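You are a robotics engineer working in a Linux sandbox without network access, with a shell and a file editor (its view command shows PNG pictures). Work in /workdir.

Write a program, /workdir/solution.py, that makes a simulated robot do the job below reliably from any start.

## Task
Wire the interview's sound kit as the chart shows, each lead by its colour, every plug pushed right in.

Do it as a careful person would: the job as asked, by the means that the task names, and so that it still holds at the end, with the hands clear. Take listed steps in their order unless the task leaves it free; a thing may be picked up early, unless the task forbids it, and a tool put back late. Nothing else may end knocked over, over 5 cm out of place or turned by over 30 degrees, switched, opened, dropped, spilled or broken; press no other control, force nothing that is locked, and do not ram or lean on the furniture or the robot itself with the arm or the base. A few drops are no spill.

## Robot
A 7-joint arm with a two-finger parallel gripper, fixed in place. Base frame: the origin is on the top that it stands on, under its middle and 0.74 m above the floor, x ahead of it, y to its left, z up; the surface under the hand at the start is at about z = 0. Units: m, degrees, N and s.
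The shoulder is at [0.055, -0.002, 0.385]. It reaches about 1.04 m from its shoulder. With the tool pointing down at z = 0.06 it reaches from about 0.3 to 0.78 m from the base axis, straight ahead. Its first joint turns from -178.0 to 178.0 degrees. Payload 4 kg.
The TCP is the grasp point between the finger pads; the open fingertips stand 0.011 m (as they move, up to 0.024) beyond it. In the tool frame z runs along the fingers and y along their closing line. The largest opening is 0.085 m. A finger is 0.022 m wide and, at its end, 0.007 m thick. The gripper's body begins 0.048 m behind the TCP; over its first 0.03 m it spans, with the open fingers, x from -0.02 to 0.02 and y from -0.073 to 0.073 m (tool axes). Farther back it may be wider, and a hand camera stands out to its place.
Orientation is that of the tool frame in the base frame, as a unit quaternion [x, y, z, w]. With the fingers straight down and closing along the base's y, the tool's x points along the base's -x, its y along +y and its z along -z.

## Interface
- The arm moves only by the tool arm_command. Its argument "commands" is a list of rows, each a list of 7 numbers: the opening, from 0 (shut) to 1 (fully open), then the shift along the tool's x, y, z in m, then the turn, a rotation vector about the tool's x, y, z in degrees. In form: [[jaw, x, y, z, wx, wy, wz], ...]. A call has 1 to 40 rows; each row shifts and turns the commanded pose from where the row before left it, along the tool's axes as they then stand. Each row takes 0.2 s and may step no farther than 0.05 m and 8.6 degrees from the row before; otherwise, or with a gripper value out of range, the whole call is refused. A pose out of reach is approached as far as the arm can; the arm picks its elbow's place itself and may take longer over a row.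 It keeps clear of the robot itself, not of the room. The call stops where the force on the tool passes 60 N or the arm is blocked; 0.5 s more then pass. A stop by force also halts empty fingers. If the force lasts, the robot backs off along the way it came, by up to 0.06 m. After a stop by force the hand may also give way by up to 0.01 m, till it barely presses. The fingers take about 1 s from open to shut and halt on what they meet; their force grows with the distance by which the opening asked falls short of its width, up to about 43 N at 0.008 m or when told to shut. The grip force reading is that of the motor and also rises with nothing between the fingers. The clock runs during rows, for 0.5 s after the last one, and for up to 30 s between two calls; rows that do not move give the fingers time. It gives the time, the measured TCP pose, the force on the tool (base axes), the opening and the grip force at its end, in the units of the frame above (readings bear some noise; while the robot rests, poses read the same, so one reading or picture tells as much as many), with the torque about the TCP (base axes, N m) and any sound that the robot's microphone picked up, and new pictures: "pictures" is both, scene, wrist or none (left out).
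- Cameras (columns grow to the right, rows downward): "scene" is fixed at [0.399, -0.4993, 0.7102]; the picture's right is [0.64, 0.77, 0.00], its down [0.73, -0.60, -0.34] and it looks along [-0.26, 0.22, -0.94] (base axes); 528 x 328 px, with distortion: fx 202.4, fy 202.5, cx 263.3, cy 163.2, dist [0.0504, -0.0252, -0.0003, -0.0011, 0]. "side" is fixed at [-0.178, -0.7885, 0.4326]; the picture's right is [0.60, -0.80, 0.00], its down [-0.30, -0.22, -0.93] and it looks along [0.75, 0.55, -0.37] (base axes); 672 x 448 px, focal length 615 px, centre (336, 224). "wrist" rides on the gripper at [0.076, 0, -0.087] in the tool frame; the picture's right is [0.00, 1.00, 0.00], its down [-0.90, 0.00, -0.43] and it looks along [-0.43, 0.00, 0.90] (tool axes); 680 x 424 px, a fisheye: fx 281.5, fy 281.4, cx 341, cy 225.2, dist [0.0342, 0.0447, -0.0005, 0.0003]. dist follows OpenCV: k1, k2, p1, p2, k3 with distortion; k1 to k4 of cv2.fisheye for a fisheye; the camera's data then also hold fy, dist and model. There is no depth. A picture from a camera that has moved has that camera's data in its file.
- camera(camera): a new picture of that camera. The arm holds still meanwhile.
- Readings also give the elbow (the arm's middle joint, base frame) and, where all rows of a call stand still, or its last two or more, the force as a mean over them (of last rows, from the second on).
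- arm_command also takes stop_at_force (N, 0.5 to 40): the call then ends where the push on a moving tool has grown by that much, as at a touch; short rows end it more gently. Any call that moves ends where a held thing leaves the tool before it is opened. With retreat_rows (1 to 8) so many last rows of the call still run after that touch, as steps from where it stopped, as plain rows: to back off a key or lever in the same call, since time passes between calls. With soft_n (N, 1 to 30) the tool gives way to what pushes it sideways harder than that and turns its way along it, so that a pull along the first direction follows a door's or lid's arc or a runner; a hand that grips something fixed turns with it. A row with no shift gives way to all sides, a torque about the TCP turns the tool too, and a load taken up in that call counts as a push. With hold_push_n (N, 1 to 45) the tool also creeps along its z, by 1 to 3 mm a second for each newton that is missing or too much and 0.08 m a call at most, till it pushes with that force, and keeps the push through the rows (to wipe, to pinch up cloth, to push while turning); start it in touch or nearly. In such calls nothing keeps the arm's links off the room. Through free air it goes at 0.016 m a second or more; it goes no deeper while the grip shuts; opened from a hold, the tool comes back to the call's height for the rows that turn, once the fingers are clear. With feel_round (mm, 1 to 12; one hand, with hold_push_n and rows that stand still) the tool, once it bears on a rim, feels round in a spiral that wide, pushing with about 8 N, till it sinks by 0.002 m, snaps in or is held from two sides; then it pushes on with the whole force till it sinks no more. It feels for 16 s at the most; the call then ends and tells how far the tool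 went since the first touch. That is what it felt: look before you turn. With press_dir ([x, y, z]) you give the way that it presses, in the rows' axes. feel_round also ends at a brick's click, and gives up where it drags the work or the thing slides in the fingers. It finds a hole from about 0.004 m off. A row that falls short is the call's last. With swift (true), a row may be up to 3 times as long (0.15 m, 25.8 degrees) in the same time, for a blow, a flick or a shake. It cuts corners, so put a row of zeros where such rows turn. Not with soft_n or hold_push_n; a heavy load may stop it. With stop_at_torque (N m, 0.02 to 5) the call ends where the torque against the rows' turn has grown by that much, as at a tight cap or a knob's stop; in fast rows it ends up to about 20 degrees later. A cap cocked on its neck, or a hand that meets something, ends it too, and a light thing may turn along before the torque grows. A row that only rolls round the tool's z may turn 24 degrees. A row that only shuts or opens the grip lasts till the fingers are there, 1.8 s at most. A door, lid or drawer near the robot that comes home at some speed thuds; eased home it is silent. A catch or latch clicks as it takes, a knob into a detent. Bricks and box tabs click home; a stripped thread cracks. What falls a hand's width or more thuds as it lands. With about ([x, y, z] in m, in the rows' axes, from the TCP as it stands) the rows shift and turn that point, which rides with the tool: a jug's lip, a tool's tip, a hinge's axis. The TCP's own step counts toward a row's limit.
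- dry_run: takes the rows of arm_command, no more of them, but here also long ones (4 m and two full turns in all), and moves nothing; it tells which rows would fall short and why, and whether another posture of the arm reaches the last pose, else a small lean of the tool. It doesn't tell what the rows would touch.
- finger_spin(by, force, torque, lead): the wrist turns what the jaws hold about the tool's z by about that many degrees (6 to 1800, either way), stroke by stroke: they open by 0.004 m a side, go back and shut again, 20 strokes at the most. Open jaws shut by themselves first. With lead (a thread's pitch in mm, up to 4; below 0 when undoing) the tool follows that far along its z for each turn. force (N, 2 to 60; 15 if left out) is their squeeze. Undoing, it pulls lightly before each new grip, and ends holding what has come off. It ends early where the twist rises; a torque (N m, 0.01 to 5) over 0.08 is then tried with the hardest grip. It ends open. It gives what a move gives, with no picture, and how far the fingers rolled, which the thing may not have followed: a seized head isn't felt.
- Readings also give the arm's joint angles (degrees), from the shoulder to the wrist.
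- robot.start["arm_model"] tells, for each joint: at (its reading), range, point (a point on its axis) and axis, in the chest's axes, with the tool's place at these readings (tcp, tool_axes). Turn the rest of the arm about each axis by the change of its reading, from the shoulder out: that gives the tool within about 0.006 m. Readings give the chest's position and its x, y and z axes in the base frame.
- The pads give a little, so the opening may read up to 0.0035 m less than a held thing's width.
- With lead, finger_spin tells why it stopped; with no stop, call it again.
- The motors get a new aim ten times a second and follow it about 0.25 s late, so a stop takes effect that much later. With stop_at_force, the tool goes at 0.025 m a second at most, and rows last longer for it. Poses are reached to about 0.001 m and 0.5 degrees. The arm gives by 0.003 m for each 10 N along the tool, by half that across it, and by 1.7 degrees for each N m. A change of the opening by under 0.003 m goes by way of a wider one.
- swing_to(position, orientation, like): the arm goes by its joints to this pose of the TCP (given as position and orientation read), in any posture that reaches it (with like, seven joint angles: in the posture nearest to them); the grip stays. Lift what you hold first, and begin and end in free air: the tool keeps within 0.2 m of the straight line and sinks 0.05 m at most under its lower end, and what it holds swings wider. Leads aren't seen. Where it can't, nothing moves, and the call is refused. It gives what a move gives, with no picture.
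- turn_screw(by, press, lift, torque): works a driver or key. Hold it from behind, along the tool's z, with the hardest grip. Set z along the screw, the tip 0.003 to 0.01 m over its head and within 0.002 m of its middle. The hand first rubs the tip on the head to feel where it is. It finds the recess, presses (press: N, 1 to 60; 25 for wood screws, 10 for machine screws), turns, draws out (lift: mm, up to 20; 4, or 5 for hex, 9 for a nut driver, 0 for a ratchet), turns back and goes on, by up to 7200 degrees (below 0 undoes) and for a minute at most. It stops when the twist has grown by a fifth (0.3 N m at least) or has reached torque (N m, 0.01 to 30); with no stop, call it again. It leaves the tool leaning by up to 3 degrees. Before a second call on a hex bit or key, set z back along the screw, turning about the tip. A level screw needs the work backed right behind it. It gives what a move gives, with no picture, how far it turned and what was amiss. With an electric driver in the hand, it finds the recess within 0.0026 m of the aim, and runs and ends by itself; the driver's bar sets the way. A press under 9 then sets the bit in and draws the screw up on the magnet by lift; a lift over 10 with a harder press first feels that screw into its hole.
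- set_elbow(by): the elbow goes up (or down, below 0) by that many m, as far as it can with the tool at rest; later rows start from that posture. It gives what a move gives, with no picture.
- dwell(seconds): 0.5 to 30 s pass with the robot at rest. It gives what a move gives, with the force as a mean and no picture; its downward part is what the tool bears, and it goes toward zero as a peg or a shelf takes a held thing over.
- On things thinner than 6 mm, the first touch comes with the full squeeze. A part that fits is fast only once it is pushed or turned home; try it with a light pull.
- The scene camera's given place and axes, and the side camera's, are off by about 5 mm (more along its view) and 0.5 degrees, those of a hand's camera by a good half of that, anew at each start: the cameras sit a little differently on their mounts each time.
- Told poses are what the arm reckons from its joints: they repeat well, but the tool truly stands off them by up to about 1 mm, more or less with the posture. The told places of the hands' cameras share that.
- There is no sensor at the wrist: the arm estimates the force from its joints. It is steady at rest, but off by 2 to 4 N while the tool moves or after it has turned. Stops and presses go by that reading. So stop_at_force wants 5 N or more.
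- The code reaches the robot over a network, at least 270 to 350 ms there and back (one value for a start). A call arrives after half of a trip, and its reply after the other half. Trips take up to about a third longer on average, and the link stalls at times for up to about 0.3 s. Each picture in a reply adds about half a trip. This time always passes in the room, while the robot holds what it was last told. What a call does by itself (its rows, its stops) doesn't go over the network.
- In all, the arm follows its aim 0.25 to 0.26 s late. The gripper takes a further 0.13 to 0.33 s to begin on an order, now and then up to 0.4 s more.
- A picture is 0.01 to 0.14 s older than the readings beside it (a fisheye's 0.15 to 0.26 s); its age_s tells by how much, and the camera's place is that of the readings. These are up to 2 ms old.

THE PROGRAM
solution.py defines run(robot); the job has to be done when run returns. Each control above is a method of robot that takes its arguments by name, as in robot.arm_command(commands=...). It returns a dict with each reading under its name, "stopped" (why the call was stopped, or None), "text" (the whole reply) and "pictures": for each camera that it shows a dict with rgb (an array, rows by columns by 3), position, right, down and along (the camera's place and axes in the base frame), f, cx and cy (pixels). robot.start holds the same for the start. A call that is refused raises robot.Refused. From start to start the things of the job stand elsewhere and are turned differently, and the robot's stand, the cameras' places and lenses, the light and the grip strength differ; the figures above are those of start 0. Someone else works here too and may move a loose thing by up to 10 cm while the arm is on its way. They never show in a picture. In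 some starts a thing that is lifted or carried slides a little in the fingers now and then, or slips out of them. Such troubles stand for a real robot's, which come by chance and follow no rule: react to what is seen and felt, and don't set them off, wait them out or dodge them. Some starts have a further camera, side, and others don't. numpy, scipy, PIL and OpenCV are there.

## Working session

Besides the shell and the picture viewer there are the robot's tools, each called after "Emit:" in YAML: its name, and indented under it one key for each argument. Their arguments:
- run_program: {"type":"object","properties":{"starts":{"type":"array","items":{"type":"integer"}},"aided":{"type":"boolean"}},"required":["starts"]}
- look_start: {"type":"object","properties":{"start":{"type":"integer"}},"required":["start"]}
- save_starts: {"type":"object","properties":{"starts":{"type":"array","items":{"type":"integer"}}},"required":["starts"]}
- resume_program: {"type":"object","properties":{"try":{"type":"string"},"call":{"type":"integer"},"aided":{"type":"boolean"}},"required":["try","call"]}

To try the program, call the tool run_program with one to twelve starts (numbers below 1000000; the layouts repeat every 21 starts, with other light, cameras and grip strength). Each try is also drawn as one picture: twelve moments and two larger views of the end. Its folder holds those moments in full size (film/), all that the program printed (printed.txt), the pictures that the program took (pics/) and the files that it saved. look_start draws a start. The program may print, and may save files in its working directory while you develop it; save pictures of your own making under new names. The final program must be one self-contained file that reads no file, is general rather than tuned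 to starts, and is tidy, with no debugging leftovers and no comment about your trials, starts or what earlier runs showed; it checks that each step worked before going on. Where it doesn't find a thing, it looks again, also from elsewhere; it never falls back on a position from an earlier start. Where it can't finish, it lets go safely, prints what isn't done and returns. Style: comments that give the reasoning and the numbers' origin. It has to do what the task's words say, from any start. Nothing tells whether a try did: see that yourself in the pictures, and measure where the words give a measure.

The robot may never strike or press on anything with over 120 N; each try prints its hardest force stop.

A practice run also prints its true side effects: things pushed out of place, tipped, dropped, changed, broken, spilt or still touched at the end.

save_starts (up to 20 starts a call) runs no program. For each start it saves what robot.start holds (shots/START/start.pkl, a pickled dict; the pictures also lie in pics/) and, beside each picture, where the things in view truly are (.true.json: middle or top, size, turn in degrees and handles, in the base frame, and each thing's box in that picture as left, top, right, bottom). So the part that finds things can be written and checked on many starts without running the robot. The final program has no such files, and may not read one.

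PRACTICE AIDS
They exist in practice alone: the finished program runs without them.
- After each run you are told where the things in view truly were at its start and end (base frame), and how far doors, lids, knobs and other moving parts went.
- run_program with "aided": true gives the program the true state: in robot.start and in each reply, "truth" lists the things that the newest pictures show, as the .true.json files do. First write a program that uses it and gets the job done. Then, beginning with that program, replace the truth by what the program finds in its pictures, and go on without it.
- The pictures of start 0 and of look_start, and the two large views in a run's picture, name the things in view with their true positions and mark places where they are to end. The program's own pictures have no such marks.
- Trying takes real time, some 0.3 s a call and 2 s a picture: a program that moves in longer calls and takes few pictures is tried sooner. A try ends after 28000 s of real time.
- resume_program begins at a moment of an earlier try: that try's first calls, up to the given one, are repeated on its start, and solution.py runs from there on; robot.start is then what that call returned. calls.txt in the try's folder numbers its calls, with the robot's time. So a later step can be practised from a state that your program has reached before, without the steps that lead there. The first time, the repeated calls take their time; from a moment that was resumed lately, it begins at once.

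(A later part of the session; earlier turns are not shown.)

View /workdir/dev/m1.png

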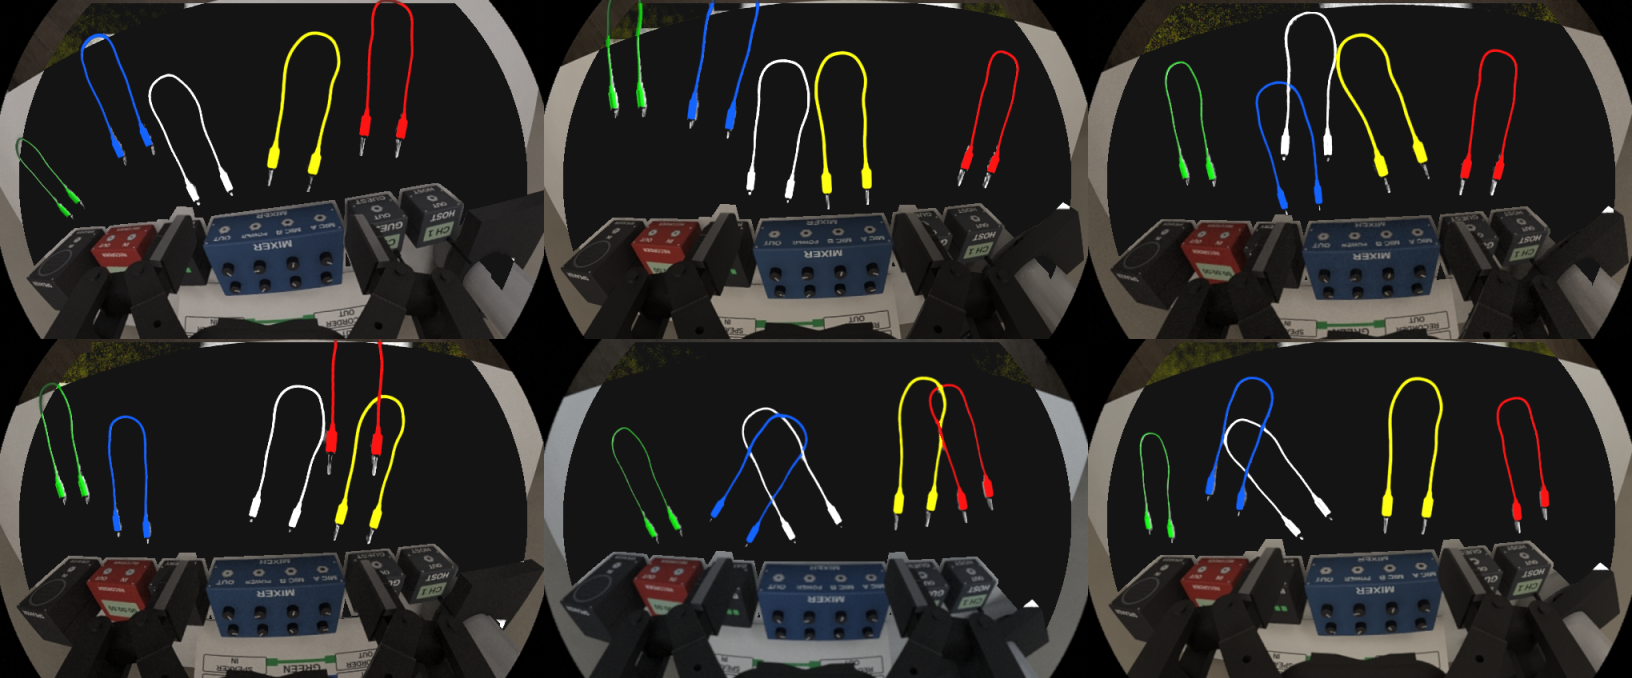

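```bash
cd /workdir && ls -la . src dev runs && cat src/p0_geometry.py
```

```text
.:
total 64
drwxr-xr-x  8 agent agent  4096 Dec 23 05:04 .
drwxr-xr-x 22 root  root   4096 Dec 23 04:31 ..
drwxr-xr-x  3 agent agent  4096 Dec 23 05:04 dev
drwxr-xr-x  2 agent agent  4096 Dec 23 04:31 pics
drwxr-xr-x 10 agent agent  4096 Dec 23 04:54 runs
drwxr-xr-x 25 agent agent  4096 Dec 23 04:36 shots
-rw-r--r--  1 agent agent 27951 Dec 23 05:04 solution.py
drwxr-xr-x  2 agent agent  4096 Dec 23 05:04 src
drwxr-xr-x  3 agent agent  4096 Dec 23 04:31 start0

dev:
total 2668
drwxr-xr-x 3 agent agent    4096 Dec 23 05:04 .
drwxr-xr-x 8 agent agent    4096 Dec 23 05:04 ..
drwxr-xr-x 2 agent agent    4096 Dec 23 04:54 __pycache__
-rw-r--r-- 1 agent agent    5624 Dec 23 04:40 base.py
-rw-r--r-- 1 agent agent     425 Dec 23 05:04 build.py
-rw-r--r-- 1 agent agent    1807 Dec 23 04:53 coarse.py
-rw-r--r-- 1 agent agent  882343 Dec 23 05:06 m1.png
-rw-r--r-- 1 agent agent 1772021 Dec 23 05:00 m2.png
-rw-r--r-- 1 agent agent     700 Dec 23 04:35 mont.py
-rw-r--r-- 1 agent agent    4086 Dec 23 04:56 nuts.py
-rw-r--r-- 1 agent agent    2010 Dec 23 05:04 off.py
-rw-r--r-- 1 agent agent   27951 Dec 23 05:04 prog.py
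-rw-r--r-- 1 agent agent    2010 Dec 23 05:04 t.py

runs:
total 40
drwxr-xr-x 10 agent agent 4096 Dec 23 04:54 .
drwxr-xr-x  8 agent agent 4096 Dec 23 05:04 ..
drwxr-xr-x  4 agent agent 4096 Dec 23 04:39 003_start0
drwxr-xr-x  4 agent agent 4096 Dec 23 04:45 004_start0
drwxr-xr-x  4 agent agent 4096 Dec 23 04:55 005_start0
drwxr-xr-x  4 agent agent 4096 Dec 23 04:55 005_start14
drwxr-xr-x  4 agent agent 4096 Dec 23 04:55 005_start16
drwxr-xr-x  4 agent agent 4096 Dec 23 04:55 005_start3
drwxr-xr-x  4 agent agent 4096 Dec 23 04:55 005_start30
drwxr-xr-x  4 agent agent 4096 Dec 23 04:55 005_start4

src:
total 40
drwxr-xr-x 2 agent agent 4096 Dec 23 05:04 .
drwxr-xr-x 8 agent agent 4096 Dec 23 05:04 ..
-rw-r--r-- 1 agent agent 5944 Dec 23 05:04 p0_geometry.py
-rw-r--r-- 1 agent agent 6816 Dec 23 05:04 p1_arm.py
-rw-r--r-- 1 agent agent 8123 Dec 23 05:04 p2_kit.py
-rw-r--r-- 1 agent agent 7062 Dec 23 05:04 p3_leads.py
"""Wire the interview's sound kit as its chart shows.

The six devices stand in one straight row with their sockets to the front.  The program
finds that row, calibrates the hand camera on its sockets, and then takes the leads in the
chart's order: it looks for a plug, grips it from above, pushes it into its socket and
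checks that it is home.  Plugs that lie awkwardly are first moved to a better place.

Lengths are in m, angles in degrees, forces in N.  Once the row is found, everything is
reckoned in the kit's frame: the origin is on the table under the middle of the mixer's
sockets, x runs along the row from host to speaker, y points into the sockets, z up.
"""
import itertools
from collections import namedtuple

import cv2
import numpy as np
from scipy.ndimage import maximum_filter
from scipy.optimize import least_squares
from scipy.spatial.transform import Rotation
def note(*a):  #DBG
    with open('log.txt', 'a') as f, np.printoptions(precision=4, suppress=True, linewidth=200):  #DBG
        print(*[round(float(x), 4) if isinstance(x, (float, np.floating)) else x for x in a], file=f)  #DBG

# ---------------------------------------------------------------------------- the kit

# Sizes of the kit, measured in rectified pictures of the hand camera.
SOCKET_HEIGHT = 0.038
SOCKET_X = {'HOST OUT': -0.260, 'GUEST OUT': -0.160, 'MIXER MIC A': -0.072,
            'MIXER MIC B': -0.024, 'MIXER POWER': 0.024, 'MIXER OUT': 0.072,
            'BATTERY POWER': 0.160, 'RECORDER IN': 0.249, 'RECORDER OUT': 0.301,
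            'SPEAKER IN': 0.400}

# The chart, row by row, with each lead's plugs: radius of the body, radius and length of
# the pin (6.35 mm jack, 5.5 mm power plug, 3.5 mm jack).
Lead = namedtuple('Lead', 'colour sockets radius pin_radius pin_length')
CHART = (Lead('red', ('HOST OUT', 'MIXER MIC A'), 0.007, 0.0032, 0.030),
         Lead('yellow', ('GUEST OUT', 'MIXER MIC B'), 0.007, 0.0032, 0.030),
         Lead('black', ('MIXER POWER', 'BATTERY POWER'), 0.006, 0.0027, 0.010),
         Lead('blue', ('MIXER OUT', 'RECORDER IN'), 0.006, 0.0018, 0.014),
         Lead('green', ('RECORDER OUT', 'SPEAKER IN'), 0.006, 0.0018, 0.014))
LEAD_OF = {name: lead for lead in CHART for name in lead.sockets}

# Backward from a plug's shoulder (where the pin begins): the metal collar, the coloured
# body and the tapered boot end at these distances.
COLLAR_END, BODY_END, BOOT_END = 0.0025, 0.030, 0.041
CABLE_RADIUS = 0.002

# Boxes as (lowest corner, highest corner).
MIXER = ((-0.100, 0.001, 0), (0.100, 0.122, 0.070))
RECORDER = ((0.220, 0.001, 0), (0.330, 0.100, 0.070))
DEVICES = (((-0.297, 0.001, 0), (-0.223, 0.072, 0.070)),    # host
           ((-0.197, 0.001, 0), (-0.123, 0.072, 0.070)),    # guest
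           MIXER,
           ((0.123, 0.001, 0), (0.197, 0.090, 0.070)),      # battery
           RECORDER,
           ((0.355, 0.001, 0), (0.445, 0.090, 0.152)))      # speaker
OBSTACLES = np.array(DEVICES + (
    ((-0.297, 0.050, 0), (-0.123, 0.072, 0.150)),           # the two aerials
    ((-0.090, 0.035, 0), (0.090, 0.110, 0.092)),            # the mixer's knobs
    ((-0.300, 0.140, 0), (0.300, 0.400, 0.270))))           # the chart
TABLE_FRONT = -0.31

X, Y, UP = np.eye(3)


def socket_place(name):
    return np.array([SOCKET_X[name], 0, SOCKET_HEIGHT])


# --------------------------------------------------------------------------- geometry

def unit(vector):
    return vector / np.linalg.norm(vector, axis=-1, keepdims=True)


def turn(axis, degrees):
    return Rotation.from_rotvec(np.radians(degrees) * axis).as_matrix()


def ahead(heading):
    """The level direction of a heading: 0 is into the sockets, anticlockwise counts up."""
    return np.array([-np.sin(np.radians(heading)), np.cos(np.radians(heading)), 0])


def heading_of(direction):
    return np.degrees(np.arctan2(-direction[0], direction[1]))


def wrap(degrees):
    return (degrees + 180) % 360 - 180


def steps(first, last, step):
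    return np.arange(first, last + step / 2, step)


def grid(origin, across, along, across_range, along_range, step):
    """Points of a plane, as an array of rows (along) by columns (across) by 3."""
    a, b = np.meshgrid(steps(*across_range, step), steps(*along_range, step))
    return origin + a[..., None] * across + b[..., None] * along


def box_points(box, step):
    """Points spread over a box's surface."""
    axes = [np.linspace(low, high, int((high - low) / step) + 2) for low, high in zip(*box)]
    points = np.stack(np.meshgrid(*axes), -1).reshape(-1, 3)
    return points[(np.isclose(points, box[0]) | np.isclose(points, box[1])).any(1)]


def distance_to_segment(points, start, end):
    span = end - start
    share = np.clip((points - start) @ span / (span @ span), 0, 1)
    return np.linalg.norm(points - start - share[..., None] * span, axis=-1)


class Attitude(namedtuple('Attitude', 'heading pitch roll')):
    """How the hand stands over a level plug that points along heading.

    The fingers close across the plug and the camera is on the cable's side, from where it
    sees pin and socket between the fingers.  With pitch the hand leans back over the
    cable; with roll it leans to the left, about the plug.
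    """

    def axes(self):
        forward = ahead(self.heading)
        right = np.cross(forward, UP)
        upright = np.column_stack([-forward, -right, -UP])
        return turn(-forward, self.roll) @ turn(right, self.pitch) @ upright


class Plug(namedtuple('Plug', 'lead shoulder heading')):
    """A level plug, placed by the middle of its shoulder."""

    def at(self, forward):
        """The point on its axis that far ahead of the shoulder."""
        return self.shoulder + forward * ahead(self.heading)

    @property
    def tip(self):
        return self.at(self.lead.pin_length)

    @property
    def middle(self):
        return self.at(-BODY_END / 2)

    @property
    def tail(self):
        return self.at(-BOOT_END)
```

```bash
cd /workdir && cat src/p1_arm.py
```

```text
# --------------------------------------------------------------------------- the hand

FULL_GAP = 0.085
PAD_HALF_WIDTH, PAD_THICKNESS, PAD_LENGTH = 0.011, 0.007, 0.038
# From the arm's model: the wrist lies 0.31 behind the TCP, and with the elbow some 20
# degrees short of straight it is 0.724 from the shoulder.
WRIST_BEHIND_TCP, LONGEST_REACH, SHORTEST_REACH = 0.31, 0.724, 0.28
SHOULDER = np.array([0.06, 0, 0.385])


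def fingertip(gap):
    """How far the fingertips stand beyond the TCP: they swing on links 0.057 long, which
    gives the 0.011 (open) and 0.024 (shut) of the robot's description."""
    return np.sqrt(0.057 ** 2 - (gap / 2 - 0.006) ** 2) - 0.033


def finger_boxes(gap):
    """Pads, finger backs and linkages in the tool frame."""
    half, tip = gap / 2, fingertip(gap)
    one_side = (((-PAD_HALF_WIDTH, half, tip - PAD_LENGTH),
                 (PAD_HALF_WIDTH, half + PAD_THICKNESS, tip)),
                ((-0.008, half, tip - PAD_LENGTH), (0.008, half + 0.016, tip - 0.008)),
                ((-0.020, half, -0.050), (0.020, half + 0.034, tip - 0.034)),
                ((-0.020, 0, -0.100), (0.020, 0.075, -0.040)))
    return one_side + tuple(((x0, -y1, z0), (x1, -y0, z1))
                            for (x0, y0, z0), (x1, y1, z1) in one_side)


def hand_points(gap):
    """Points on the whole hand in the tool frame; its outline is taken from side views."""
    boxes = (((-0.056, -0.020, -0.118), (-0.030, 0.020, -0.082)),    # block on its front
             ((0.040, -0.020, -0.125), (0.100, 0.020, -0.080)),      # hand camera
             ((0.030, -0.046, -0.170), (0.082, 0.046, -0.136)))      # housing above that
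    points = [box_points(box, 0.012) for box in finger_boxes(gap) + boxes]
    angles = np.radians(steps(0, 345, 15))
    for z in steps(-0.22, -0.10, 0.015):
        radius = 0.038 if z > -0.14 else 0.047
        points.append(np.column_stack([radius * np.cos(angles), radius * np.sin(angles),
                                       np.full(len(angles), z)]))
    return np.vstack(points)


def clearance(points):
    """The least distance from these points to the devices and the chart."""
    outside = np.maximum(OBSTACLES[:, 0] - points[:, None], points[:, None] - OBSTACLES[:, 1])
    return np.linalg.norm(np.maximum(outside, 0), axis=-1).min()


class Arm:
    """Moves and looks in the working frame: first the base's, later the kit's."""

    def __init__(self, robot):
        self.robot = robot
        self.reply = robot.start
        self.origin, self.yaw = np.zeros(3), 0.0
        self.camera_offset = np.zeros(6)
        self.opening = FULL_GAP
        self.attitude = None

    def shift_frame(self, origin, yaw):
        """Take a new working frame, given in the present one."""
        self.origin = self.origin + turn(UP, self.yaw) @ origin
        self.yaw += yaw
        if self.attitude:
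            self.attitude = self.attitude._replace(heading=self.attitude.heading - yaw)

    def from_base(self, point):
        return (np.asarray(point) - self.origin) @ turn(UP, self.yaw)

    @property
    def position(self):
        return self.from_base(self.reply['position'])

    @property
    def axes(self):
        return turn(UP, -self.yaw) @ Rotation.from_quat(self.reply['orientation']).as_matrix()

    @property
    def gap(self):
        return self.reply['finger_gap']

    def heard(self, sound):
        return sound in str(self.reply.get('heard', ''))

    def last_joint(self, position, attitude):
        """About where the last joint stands: at 0 the camera is on the far side."""
        wrist = position - WRIST_BEHIND_TCP * attitude.axes()[:, 2]
        return attitude.heading - heading_of(wrist - self.from_base(SHOULDER)) - 180

    def unwound(self, position, attitude):
        """The same attitude, its heading counted so that the last joint is within range."""
        joint = self.last_joint(position, attitude)
        return attitude._replace(heading=attitude.heading + wrap(joint) - joint)

    def reaches(self, position, attitude):
        wrist = position - WRIST_BEHIND_TCP * attitude.axes()[:, 2]
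        return (SHORTEST_REACH < np.linalg.norm(wrist - self.from_base(SHOULDER)) < LONGEST_REACH
                and abs(wrap(self.last_joint(position, attitude))) < 165)

    def within_reach(self, position, attitude):
        """The attitude, rolled as far as it takes to reach that position."""
        for roll in steps(0, 40, 2):
            if self.reaches(position, attitude._replace(roll=roll)):
                return attitude._replace(roll=roll)
        return attitude._replace(roll=40)

    def command(self, rows, **options):
        """Send rows without their opening; True if they ran to their end."""
        rows = [[self.opening / FULL_GAP, *map(float, row)] for row in rows]
        for first in range(0, len(rows), 40):
            self.reply = self.robot.arm_command(commands=rows[first:first + 40],
                                                pictures='none', **options)
            note('   cmd', len(rows), options or '', 't', self.reply['clock'], self.position * 1e3, self.reply['contact_force'], self.gap, (self.reply['stopped'] or '')[:60], self.reply.get('heard', ''))  #DBG
            if self.reply['stopped']:
                return False
        return True

    def travel(self, *stations, step=0.03, **options):
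        """Go straight from one (position, attitude) to the next, step metres a row."""
        poses = [(self.position, self.axes)]
        for position, attitude in stations:
            start, before = poses[-1][0], np.array(self.attitude)
            self.attitude = self.unwound(position, attitude or self.attitude)
            change = np.array(self.attitude) - before
            count = int(max(np.linalg.norm(position - start) / step, abs(change).sum() / 7)) + 1
            poses += [(start + share * (position - start), Attitude(*before + share * change).axes())
                      for share in np.arange(1, count + 1) / count]
        rows = [np.r_[(p1 - p0) @ r0, Rotation.from_matrix(r0.T @ r1).as_rotvec(degrees=True)]
                for (p0, r0), (p1, r1) in zip(poses, poses[1:])]
        return self.command(rows + [np.zeros(6)], **options)

    def move(self, position, attitude=None, **options):
        return self.travel((position, attitude), **options)

    def set_opening(self, opening):
        self.opening = opening
        self.command([np.zeros(6)] * 2)

    def look(self):
        picture = self.robot.camera(camera='wrist')['pictures']['wrist']
        return self.view_of(picture).shifted(self.camera_offset)

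    def view_of(self, picture):
        axes = np.array([picture['right'], picture['down'], picture['along']])
        return View(picture, self.from_base(picture['position']), axes @ turn(UP, self.yaw))
```

```bash
cd /workdir && cat src/p2_kit.py
```

```text
# ------------------------------------------------------------------------ the cameras

class View:
    """A picture with its camera's place and axes (rows: right, down, along)."""

    def __init__(self, picture, position, axes):
        self.picture, self.position, self.axes = picture, position, axes
        self.rgb = np.asarray(picture['rgb'])
        self.focal = np.array([picture['f'], picture.get('fy', picture['f'])])
        self.centre = np.array([picture['cx'], picture['cy']])
        self.dist = np.array(picture.get('dist', np.zeros(5)))

    def shifted(self, offset):
        """The view with its camera shifted and turned (radians) in its own axes."""
        return View(self.picture, self.position + offset[:3] @ self.axes,
                    Rotation.from_rotvec(offset[3:]).as_matrix() @ self.axes)

    def project(self, points):
        local = (points - self.position) @ self.axes.T
        off_axis = np.linalg.norm(local[..., :2], axis=-1) + 1e-9
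        angle = np.arctan2(off_axis, local[..., 2])
        if self.picture.get('model') == 'fisheye':
            radius = angle * np.polyval([*self.dist[3::-1], 1], np.minimum(angle, 1.5) ** 2)
        else:
            # The fixed cameras only give a rough place: their radial terms are enough.
            radius = np.tan(np.minimum(angle, 1.4))
            radius = radius * np.polyval([self.dist[1], self.dist[0], 1], np.minimum(radius, 1.6) ** 2)
        return local[..., :2] * (radius / off_axis)[..., None] * self.focal + self.centre

    def sample(self, image, points):
        """The image's values where the points show, 0 outside the picture."""
        pixels = self.project(points).astype(np.float32)
        table = pixels.reshape(-1, pixels.shape[-2], 2)
        values = cv2.remap(image, table[..., 0], table[..., 1], cv2.INTER_LINEAR)
        return values.reshape(points.shape[:-1] + image.shape[2:])


# -------------------------------------------------------------------- finding the kit

def blue_and_red(rgb):
    """How much each pixel looks like the mixer's blue and the recorder's red."""
    image = cv2.GaussianBlur(rgb.astype(np.float32), (0, 0), 0.8)
    brightness = image.mean(2)
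    white = np.median(image[brightness >= np.percentile(brightness, 70)], 0)
    red, green, blue = np.moveaxis(image / white + 0.03, 2, 0)
    return (np.clip((blue / red - 1.3) / 0.4, 0, 1) * (blue > green),
            np.clip((red / np.maximum(green, blue) - 1.6) / 0.5, 0, 1))


def rough_kit(views):
    """(score, origin, yaw) at which mixer and recorder best cover the blue and the red.

    A box's inside shows in its colour from every side, so the colours are gathered at two
    heights within the boxes.  This is good to about 0.03 and 8 degrees.
    """
    step = 0.014
    table = grid(np.zeros(3), X, Y, (-0.9, 0.9), (-0.9, 0.9), step)
    maps = sum(view.sample(np.dstack(blue_and_red(view.rgb)), table + height * UP)
               for view in views for height in (0.02, 0.06)) / (2 * len(views))
    window = grid(np.zeros(3), X, Y, (-25 * step, 25 * step), (-25 * step, 25 * step), step)
    best = (0, None, None)
    for yaw in range(-180, 180, 3):
        local = (window @ turn(UP, yaw))[..., :2]
        score = 1
        for channel, (low, high) in enumerate((MIXER, RECORDER)):
            inside = ((local > low[:2]) & (local < high[:2])).all(-1).astype(np.float32)
            score = score * cv2.filter2D(maps[..., channel], -1, inside / inside.sum(),
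                                         borderType=cv2.BORDER_CONSTANT)
        if score.max() > best[0]:
            best = (score.max(), table.reshape(-1, 3)[score.argmax()], yaw)
    return best


def nut_match(view, face, step, hole_radius):
    """How well a socket fits at each point of an upright grid, and those points.

    A socket is a bright hexagon, 16.6 mm across its flats, with a dark hole.
    """
    half = round(0.0125 / step)
    a, b = np.meshgrid(*[(np.arange(-4 * half - 2, 4 * half + 2) + 0.5) * step / 4] * 2)
    nut = ((np.maximum(abs(b), 0.866 * abs(a) + 0.5 * abs(b)) < 0.0083)
           & (np.hypot(a, b) > hole_radius + 0.0005)).astype(np.float32)
    nut = cv2.resize(nut, (2 * half + 1,) * 2, interpolation=cv2.INTER_AREA)
    nut = cv2.GaussianBlur(nut, (0, 0), max(0.0005 / step, 0.8))
    image = view.sample(view.rgb.min(2).astype(np.float32), face)
    return cv2.matchTemplate(image, nut, cv2.TM_CCOEFF_NORMED), face[half:-half, half:-half]


def socket_row(view):
    """(sockets seen, origin, yaw) of the row, whose place is roughly known.

    Sockets lie at one height, so one picture places each; the spacing tells which is which.
    """
    match, face = nut_match(view, grid(np.zeros(3), X, UP, (-0.36, 0.5), (-0.06, 0.13), 0.001),
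                            0.001, 0.0025)
    rays = face[(match == maximum_filter(match, 15)) & (match > 0.6)] - view.position
    found = view.position + rays * (SOCKET_HEIGHT - view.position[2]) / rays[:, 2:]
    row = np.array(list(SOCKET_X.values()))
    best = (0, None, None)
    for left, right in itertools.permutations(found, 2):
        span = np.linalg.norm(right - left)
        if span < 0.08 or (right - left)[0] < 0.9 * span:
            continue
        for a, b in itertools.combinations(row, 2):
            if abs(b - a - span) < 0.004 + 0.03 * span:
                direction = (right - left) / (b - a)
                places = left + np.outer(row - a, direction)
                misses = np.linalg.norm(places[:, None] - found, axis=2).min(1)
                count = np.clip(1 - (misses / 0.006) ** 2, 0, 1).sum()
                if count > best[0]:
                    best = (count, (left - a * direction) * [1, 1, 0], heading_of(direction) + 90)
    return best


def socket_pixel(view, name):
    """Where a socket shows in the picture, if it shows whole within 0.012 of its place."""
    step = 0.0003
    face = grid(socket_place(name), X, UP, (-0.0246, 0.0246), (-0.0246, 0.0246), step)
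    match, face = nut_match(view, face, step, LEAD_OF[name].pin_radius)
    row, column = np.unravel_index(match[1:-1, 1:-1].argmax(), np.subtract(match.shape, 2))
    around = match[row:row + 3, column:column + 3]
    if around[1, 1] < max(0.8, around.max()):
        return None
    across, up = ((a - c) / (2 * (a - 2 * b + c) - 1e-9) for a, b, c in (around[1], around[:, 1]))
    return view.project(face[row + 1, column + 1] + step * (across * X + up * UP))


def calibrate(views):
    """(camera's offset on its mount, kit's origin, kit's yaw) from views of the sockets,
    or None if too few sockets show or they do not agree."""
    sightings = []
    for view in views:
        pixels = {name: socket_pixel(view, name) for name in SOCKET_X
                  if unit(socket_place(name) - view.position)[1] > 0.45}
        pixels = {name: pixel for name, pixel in pixels.items() if pixel is not None}
        if len(pixels) >= 2:
            sightings.append((view, np.array([socket_place(name) for name in pixels]),
                              np.array(list(pixels.values()))))
    if len(sightings) < 4:
        return None
    # Besides the mount's offset, each view may be off by the arm's own error.  The spreads
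    # (m and radians) are those of the robot's description.
    spread = np.r_[[0.003] * 3, [0.005] * 3, ([0.0003] * 3 + [0.0007] * 3) * len(sightings)]

    def misfit(values):
        origin, yaw, offsets = np.r_[values[:2], 0], values[2], values[3:].reshape(-1, 6)
        kit = turn(UP, np.degrees(yaw))
        errors = [view.shifted(offsets[0] + own).project(origin + places @ kit.T) - pixels
                  for (view, places, pixels), own in zip(sightings, offsets[1:])]
        return np.r_[np.vstack(errors).ravel() / 0.2, values[3:] / spread]

    fit = least_squares(misfit, np.zeros(3 + len(spread)), loss='soft_l1', x_scale=0.001)
    note('calib', len(sightings), sum(len(s[1]) for s in sightings), np.median(abs(fit.fun[:-len(spread)])) * 0.2, fit.x[:9] * 1e3)  #DBG
    if np.median(abs(fit.fun[:-len(spread)])) > 2:
        return None
    return fit.x[3:9], np.r_[fit.x[:2], 0], np.degrees(fit.x[2])
```

```bash
cd /workdir && cat src/p3_leads.py dev/off.py dev/build.py dev/mont.py
```

```text
# ------------------------------------------------------------------ finding the leads

HUES = {'red': 0, 'yellow': 47, 'green': 130, 'blue': 222}
COLOURS = [lead.colour for lead in CHART]


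class TableView:
    """A picture of the hand camera, sorted into the leads' colours.

    share holds, for each pixel and lead, how much of that lead's colour shows there;
    clear is 1 where the pixel shows the table, not the hand or a device.
    """

    def __init__(self, view, position, axes, gap):
        self.view = view
        rows, columns = view.rgb.shape[:2]
        clear = np.zeros((rows, columns), np.uint8)
        cv2.circle(clear, tuple(view.centre.astype(int)), int(1.14 * view.focal[0]), 1, -1)
        clear[:2] = clear[-2:] = 0
        solids = [box_points(box, 0.02) for box in DEVICES]
        solids += [box_points(box, 0.02) @ axes.T + position for box in finger_boxes(gap)]
        for points in solids:
            cv2.fillConvexPoly(clear, cv2.convexHull(view.project(points).round().astype(np.int32)), 0)
        self.clear = cv2.erode(clear, np.ones((5, 5))).astype(np.float32)

        # The table is white, which takes out the light's and the camera's colour cast.
        image = view.rgb.astype(np.float32)
        table = grid(np.zeros(3), X, Y, (-0.35, 0.5), (TABLE_FRONT + 0.02, -0.02), 0.005)
        shown = view.sample(image, table)[view.sample(self.clear, table) > 0.99]
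        image /= np.median(shown, 0) if len(shown) else 255
        brightest = image.max(2)
        saturation = (brightest - image.min(2)) / (brightest + 0.08)
        hue = cv2.cvtColor(image, cv2.COLOR_RGB2HSV)[..., 0]
        # Black is told from shadow and floor by the table on both sides of it: closing the
        # picture by 0.025, wider than a plug, leaves what lies beneath.
        size = int(0.025 * view.focal[0] / view.position[2]) | 1
        ground = cv2.morphologyEx(cv2.GaussianBlur(brightest, (0, 0), 1), cv2.MORPH_CLOSE,
                                  np.ones((size, size)))
        coloured = np.clip((saturation - 0.15) / 0.35, 0, 1)
        nearest = np.argmin([abs(wrap(hue - centre)) for centre in HUES.values()], 0)
        shares = {colour: coloured * (nearest == index) for index, colour in enumerate(HUES)}
        shares['black'] = np.clip((0.68 - brightest / (ground + 1e-3)) / 0.35, 0, 1) * (1 - coloured)
        self.clear *= ground > 0.3
        self.share = {colour: (share * self.clear).astype(np.float32) for colour, share in shares.items()}

    def evidence(self, colour, points):
        """(share of the colour, weight) at the points.  What other leads cover, or is
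        hidden otherwise, has no weight."""
        others = sum(share for name, share in self.share.items() if name not in (colour, 'black'))
        weight = self.clear * np.clip(1 - 2 * others, 0, 1)
        return self.view.sample(self.share[colour], points), self.view.sample(weight, points)


def plug_outline(view, plug, points):
    """1 where the plug's coloured parts hide these points of its own level, else 0."""
    radius = plug.lead.radius
    rays = points - view.position
    along_rays = (points - plug.shoulder)[..., None, :] + (
        (rays / rays[..., 2:])[..., None, :] * np.linspace(-radius, radius, 11)[:, None])
    back = -along_rays @ ahead(plug.heading)
    off_axis = np.sqrt(np.maximum((along_rays ** 2).sum(-1) - back ** 2, 0))
    body = np.maximum(off_axis - radius, np.maximum(COLLAR_END - back, back - BODY_END))
    thin = np.interp(back, [BODY_END, BOOT_END, BOOT_END + 0.001], [0.004, 0.0027, CABLE_RADIUS])
    outside = np.minimum(body, np.maximum(off_axis - thin, COLLAR_END - back)).min(-1)
    return 0.5 - 0.5 * np.tanh(outside / 0.0007)


def fit_plug(table_views, plug):
    """The plug moved to where its outline best fits the pictures, and the share of the
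    outline that does not fit (1 where the plug does not show)."""
    forward = ahead(plug.heading)
    right = np.cross(forward, UP)
    side = plug.lead.radius + 0.006
    points = grid(plug.shoulder, right, forward, (-side, side), (-0.047, 0.011), 0.001)
    seen = [(table.view, *table.evidence(plug.lead.colour, points)) for table in table_views]

    def moved(values):
        middle = plug.middle + values[0] * right + values[1] * forward
        heading = plug.heading + np.degrees(values[2] / 0.02)
        return Plug(plug.lead, middle + ahead(heading) * BODY_END / 2, heading)

    def misfit(values):
        return np.concatenate([((plug_outline(view, moved(values), points) - share) * weight).ravel()
                               for view, share, weight in seen])

    fit = least_squares(misfit, np.zeros(3), x_scale=0.001, max_nfev=15, ftol=1e-4)
    plug = moved(fit.x)
    outlines = np.array([plug_outline(view, plug, points) for view, _, _ in seen])
    shown = (outlines * [weight for _, _, weight in seen]).sum((1, 2))
    if (shown / outlines.sum((1, 2))).max() < 0.5:
        return plug, 1.0
    return plug, 2 * fit.cost / shown.sum()


def find_plugs(table_views, lead, x_range=(-0.45, 0.6), y_range=(TABLE_FRONT, 0)):
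    """The lead's plugs that lie on the table, as (misfit, plug), the best first."""
    step = 0.0015
    level = grid(lead.radius * UP, X, Y, x_range, y_range, step)
    shares, weights = np.moveaxis([table.evidence(lead.colour, level) for table in table_views], 1, 0)
    signed = ((2 * shares - 1) * weights).sum(0) / np.maximum(weights.sum(0), 1)
    # A plug's body is three times as wide as a cable, has bare table on both sides and
    # ahead of it, and the boot behind it.
    window = grid(np.zeros(3), X, Y, (-0.036, 0.036), (-0.036, 0.036), step)
    headings = steps(-180, 170, 10)
    scores = []
    for heading in headings:
        across, along = abs(window @ np.cross(ahead(heading), UP)), window @ ahead(heading)
        body = (across < lead.radius - 0.001) & (abs(along) < 0.012)
        sides = (abs(across - lead.radius - 0.005) < 0.002) & (abs(along) < 0.02)
        ends = (across < 0.003) & (abs(abs(along) - 0.025) < 0.007)
        kernel = 0.6 * body / body.sum() - 0.2 * sides / sides.sum() - 0.2 * ends * np.sign(along) / ends.sum()
        scores.append(cv2.filter2D(signed, -1, kernel, borderType=cv2.BORDER_CONSTANT))
    best, which = np.max(scores, 0), np.argmax(scores, 0)
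    peaks = np.argwhere((best == maximum_filter(best, 7)) & (best > 0.45))
    found = []
    for row, column in sorted(peaks, key=lambda peak: -best[tuple(peak)])[:5]:
        middle, heading = level[row, column], headings[which[row, column]]
        plug, misfit = min((fit_plug(table_views, Plug(lead, middle + ahead(way) * BODY_END / 2, way))
                            for way in (heading, heading + 180)), key=lambda pair: pair[1])
        note('  cand', lead.colour, best[row, column], misfit, plug.shoulder, plug.heading)  #DBG
        if misfit < 0.45 and all(np.linalg.norm(plug.middle - other.middle) > 0.01 for _, other in found):
            found.append((misfit, plug._replace(heading=wrap(plug.heading))))
    return sorted(found, key=lambda pair: pair[0])
import sys;sys.path.insert(0,'dev')
import json,glob,time,prog
from prog import *
from mont import mont
prog.note=lambda *a:None
np.set_printoptions(precision=1,suppress=True,linewidth=200)
def pic(f):
    d=json.load(open(f[:-4]+'.json'));d['rgb']=cv2.imread(f)[...,::-1].copy();return d
class R: start={}
CAM=np.array([[0,1,0],[-.9025,0,-.4308],[-.4308,0,.9025]])
def table_view(arm,p,gap=.085):
    v=arm.view_of(p);ax=v.axes.T@CAM;pos=v.position-ax@[.0748,-.0008,-.0866]
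    return TableView(v.shifted(arm.camera_offset),pos,ax,gap)
if __name__=='__main__':
  ims=[]
  for d in sorted(glob.glob('runs/005*')):
    s=d.split('start')[1];P=[pic(f) for f in sorted(glob.glob(d+'/pics/*wrist.png'))];arm=Arm(R);t=time.time()
    sc,o,yaw=rough_kit([arm.view_of(pic(f)) for f in glob.glob(d+'/pics/000*png')]);arm.shift_frame(o,yaw)
    n,o,yaw=socket_row(arm.view_of(P[1]));arm.shift_frame(o,yaw)
    arm.camera_offset,o,yaw=calibrate([arm.view_of(P[k]) for k in (1,2,3,5,8,9,10)]);arm.shift_frame(o,yaw)
    print(s,round(sc,2),round(n,1),arm.origin*1e3,round(arm.yaw,2),arm.camera_offset*1e3,round(time.time()-t,1))
    T=[table_view(arm,p) for p in P[1:4]]
    th={(t['name'],tuple(t['centre'])):t for f in glob.glob(f'shots/{s}/pics/*true.json') for t in json.load(open(f))['things']}
    for lead in CHART:
        t=time.time();out=[]
        for m,p in find_plugs(T,lead):
            c=p.at((lead.pin_length-.04)/2);tt=min((t for k,t in th.items() if k[0]==lead.colour+' plug'),key=lambda t:np.linalg.norm(arm.from_base(t['centre'])-c))
            out.append(f"{m:.2f} {(c-arm.from_base(tt['centre']))[:2]*1e3} {wrap(p.heading+arm.yaw-tt['yaw']):.1f}")
        print('   ',lead.colour,out,round(time.time()-t,1))
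    im=sum(T[0].share[c][...,None]*np.array(k) for c,k in zip(COLOURS,[(0,0,255),(0,255,255),(255,255,255),(255,80,0),(0,255,0)]))+(1-T[0].clear[...,None])*T[0].view.rgb[...,::-1]*.7+T[0].clear[...,None]*20
    ims.append(np.clip(im,0,255).astype(np.uint8))
  mont(ims,3,.8,'dev/m1.png')
import sys,glob
final='--final' in sys.argv
text='\n\n'.join(open(f).read().rstrip('\n')+'\n' for f in sorted(glob.glob('/workdir/src/p*.py')))
if final: text=''.join(l for l in text.splitlines(True) if not l.rstrip().endswith('#DBG'))
open('/workdir/dev/prog.py','w').write(text)
extra=[a for a in sys.argv[1:] if a.endswith('.py')]
open('/workdir/solution.py','w').write(text+''.join('\n\n'+open(e).read() for e in extra))
import cv2,numpy as np,sys,glob
def mont(files,cols,scale=1,out='dev/m.png',labels=None):
    ims=[cv2.imread(f) if isinstance(f,str) else f for f in files]
    ims=[cv2.resize(i,None,fx=scale,fy=scale,interpolation=cv2.INTER_CUBIC if scale>1 else cv2.INTER_AREA) for i in ims]
    h=max(i.shape[0] for i in ims);w=max(i.shape[1] for i in ims)
    rows=(len(ims)+cols-1)//cols
    M=np.zeros((rows*h,cols*w,3),np.uint8)
    for k,i in enumerate(ims):
        if i.ndim==2:i=cv2.cvtColor(i,cv2.COLOR_GRAY2BGR)
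        M[k//cols*h:k//cols*h+i.shape[0],k%cols*w:k%cols*w+i.shape[1]]=i
        if labels: cv2.putText(M,str(labels[k]),(k%cols*w+3,k//cols*h+14),0,0.5,(0,255,255),1)
    cv2.imwrite(out,M)
```

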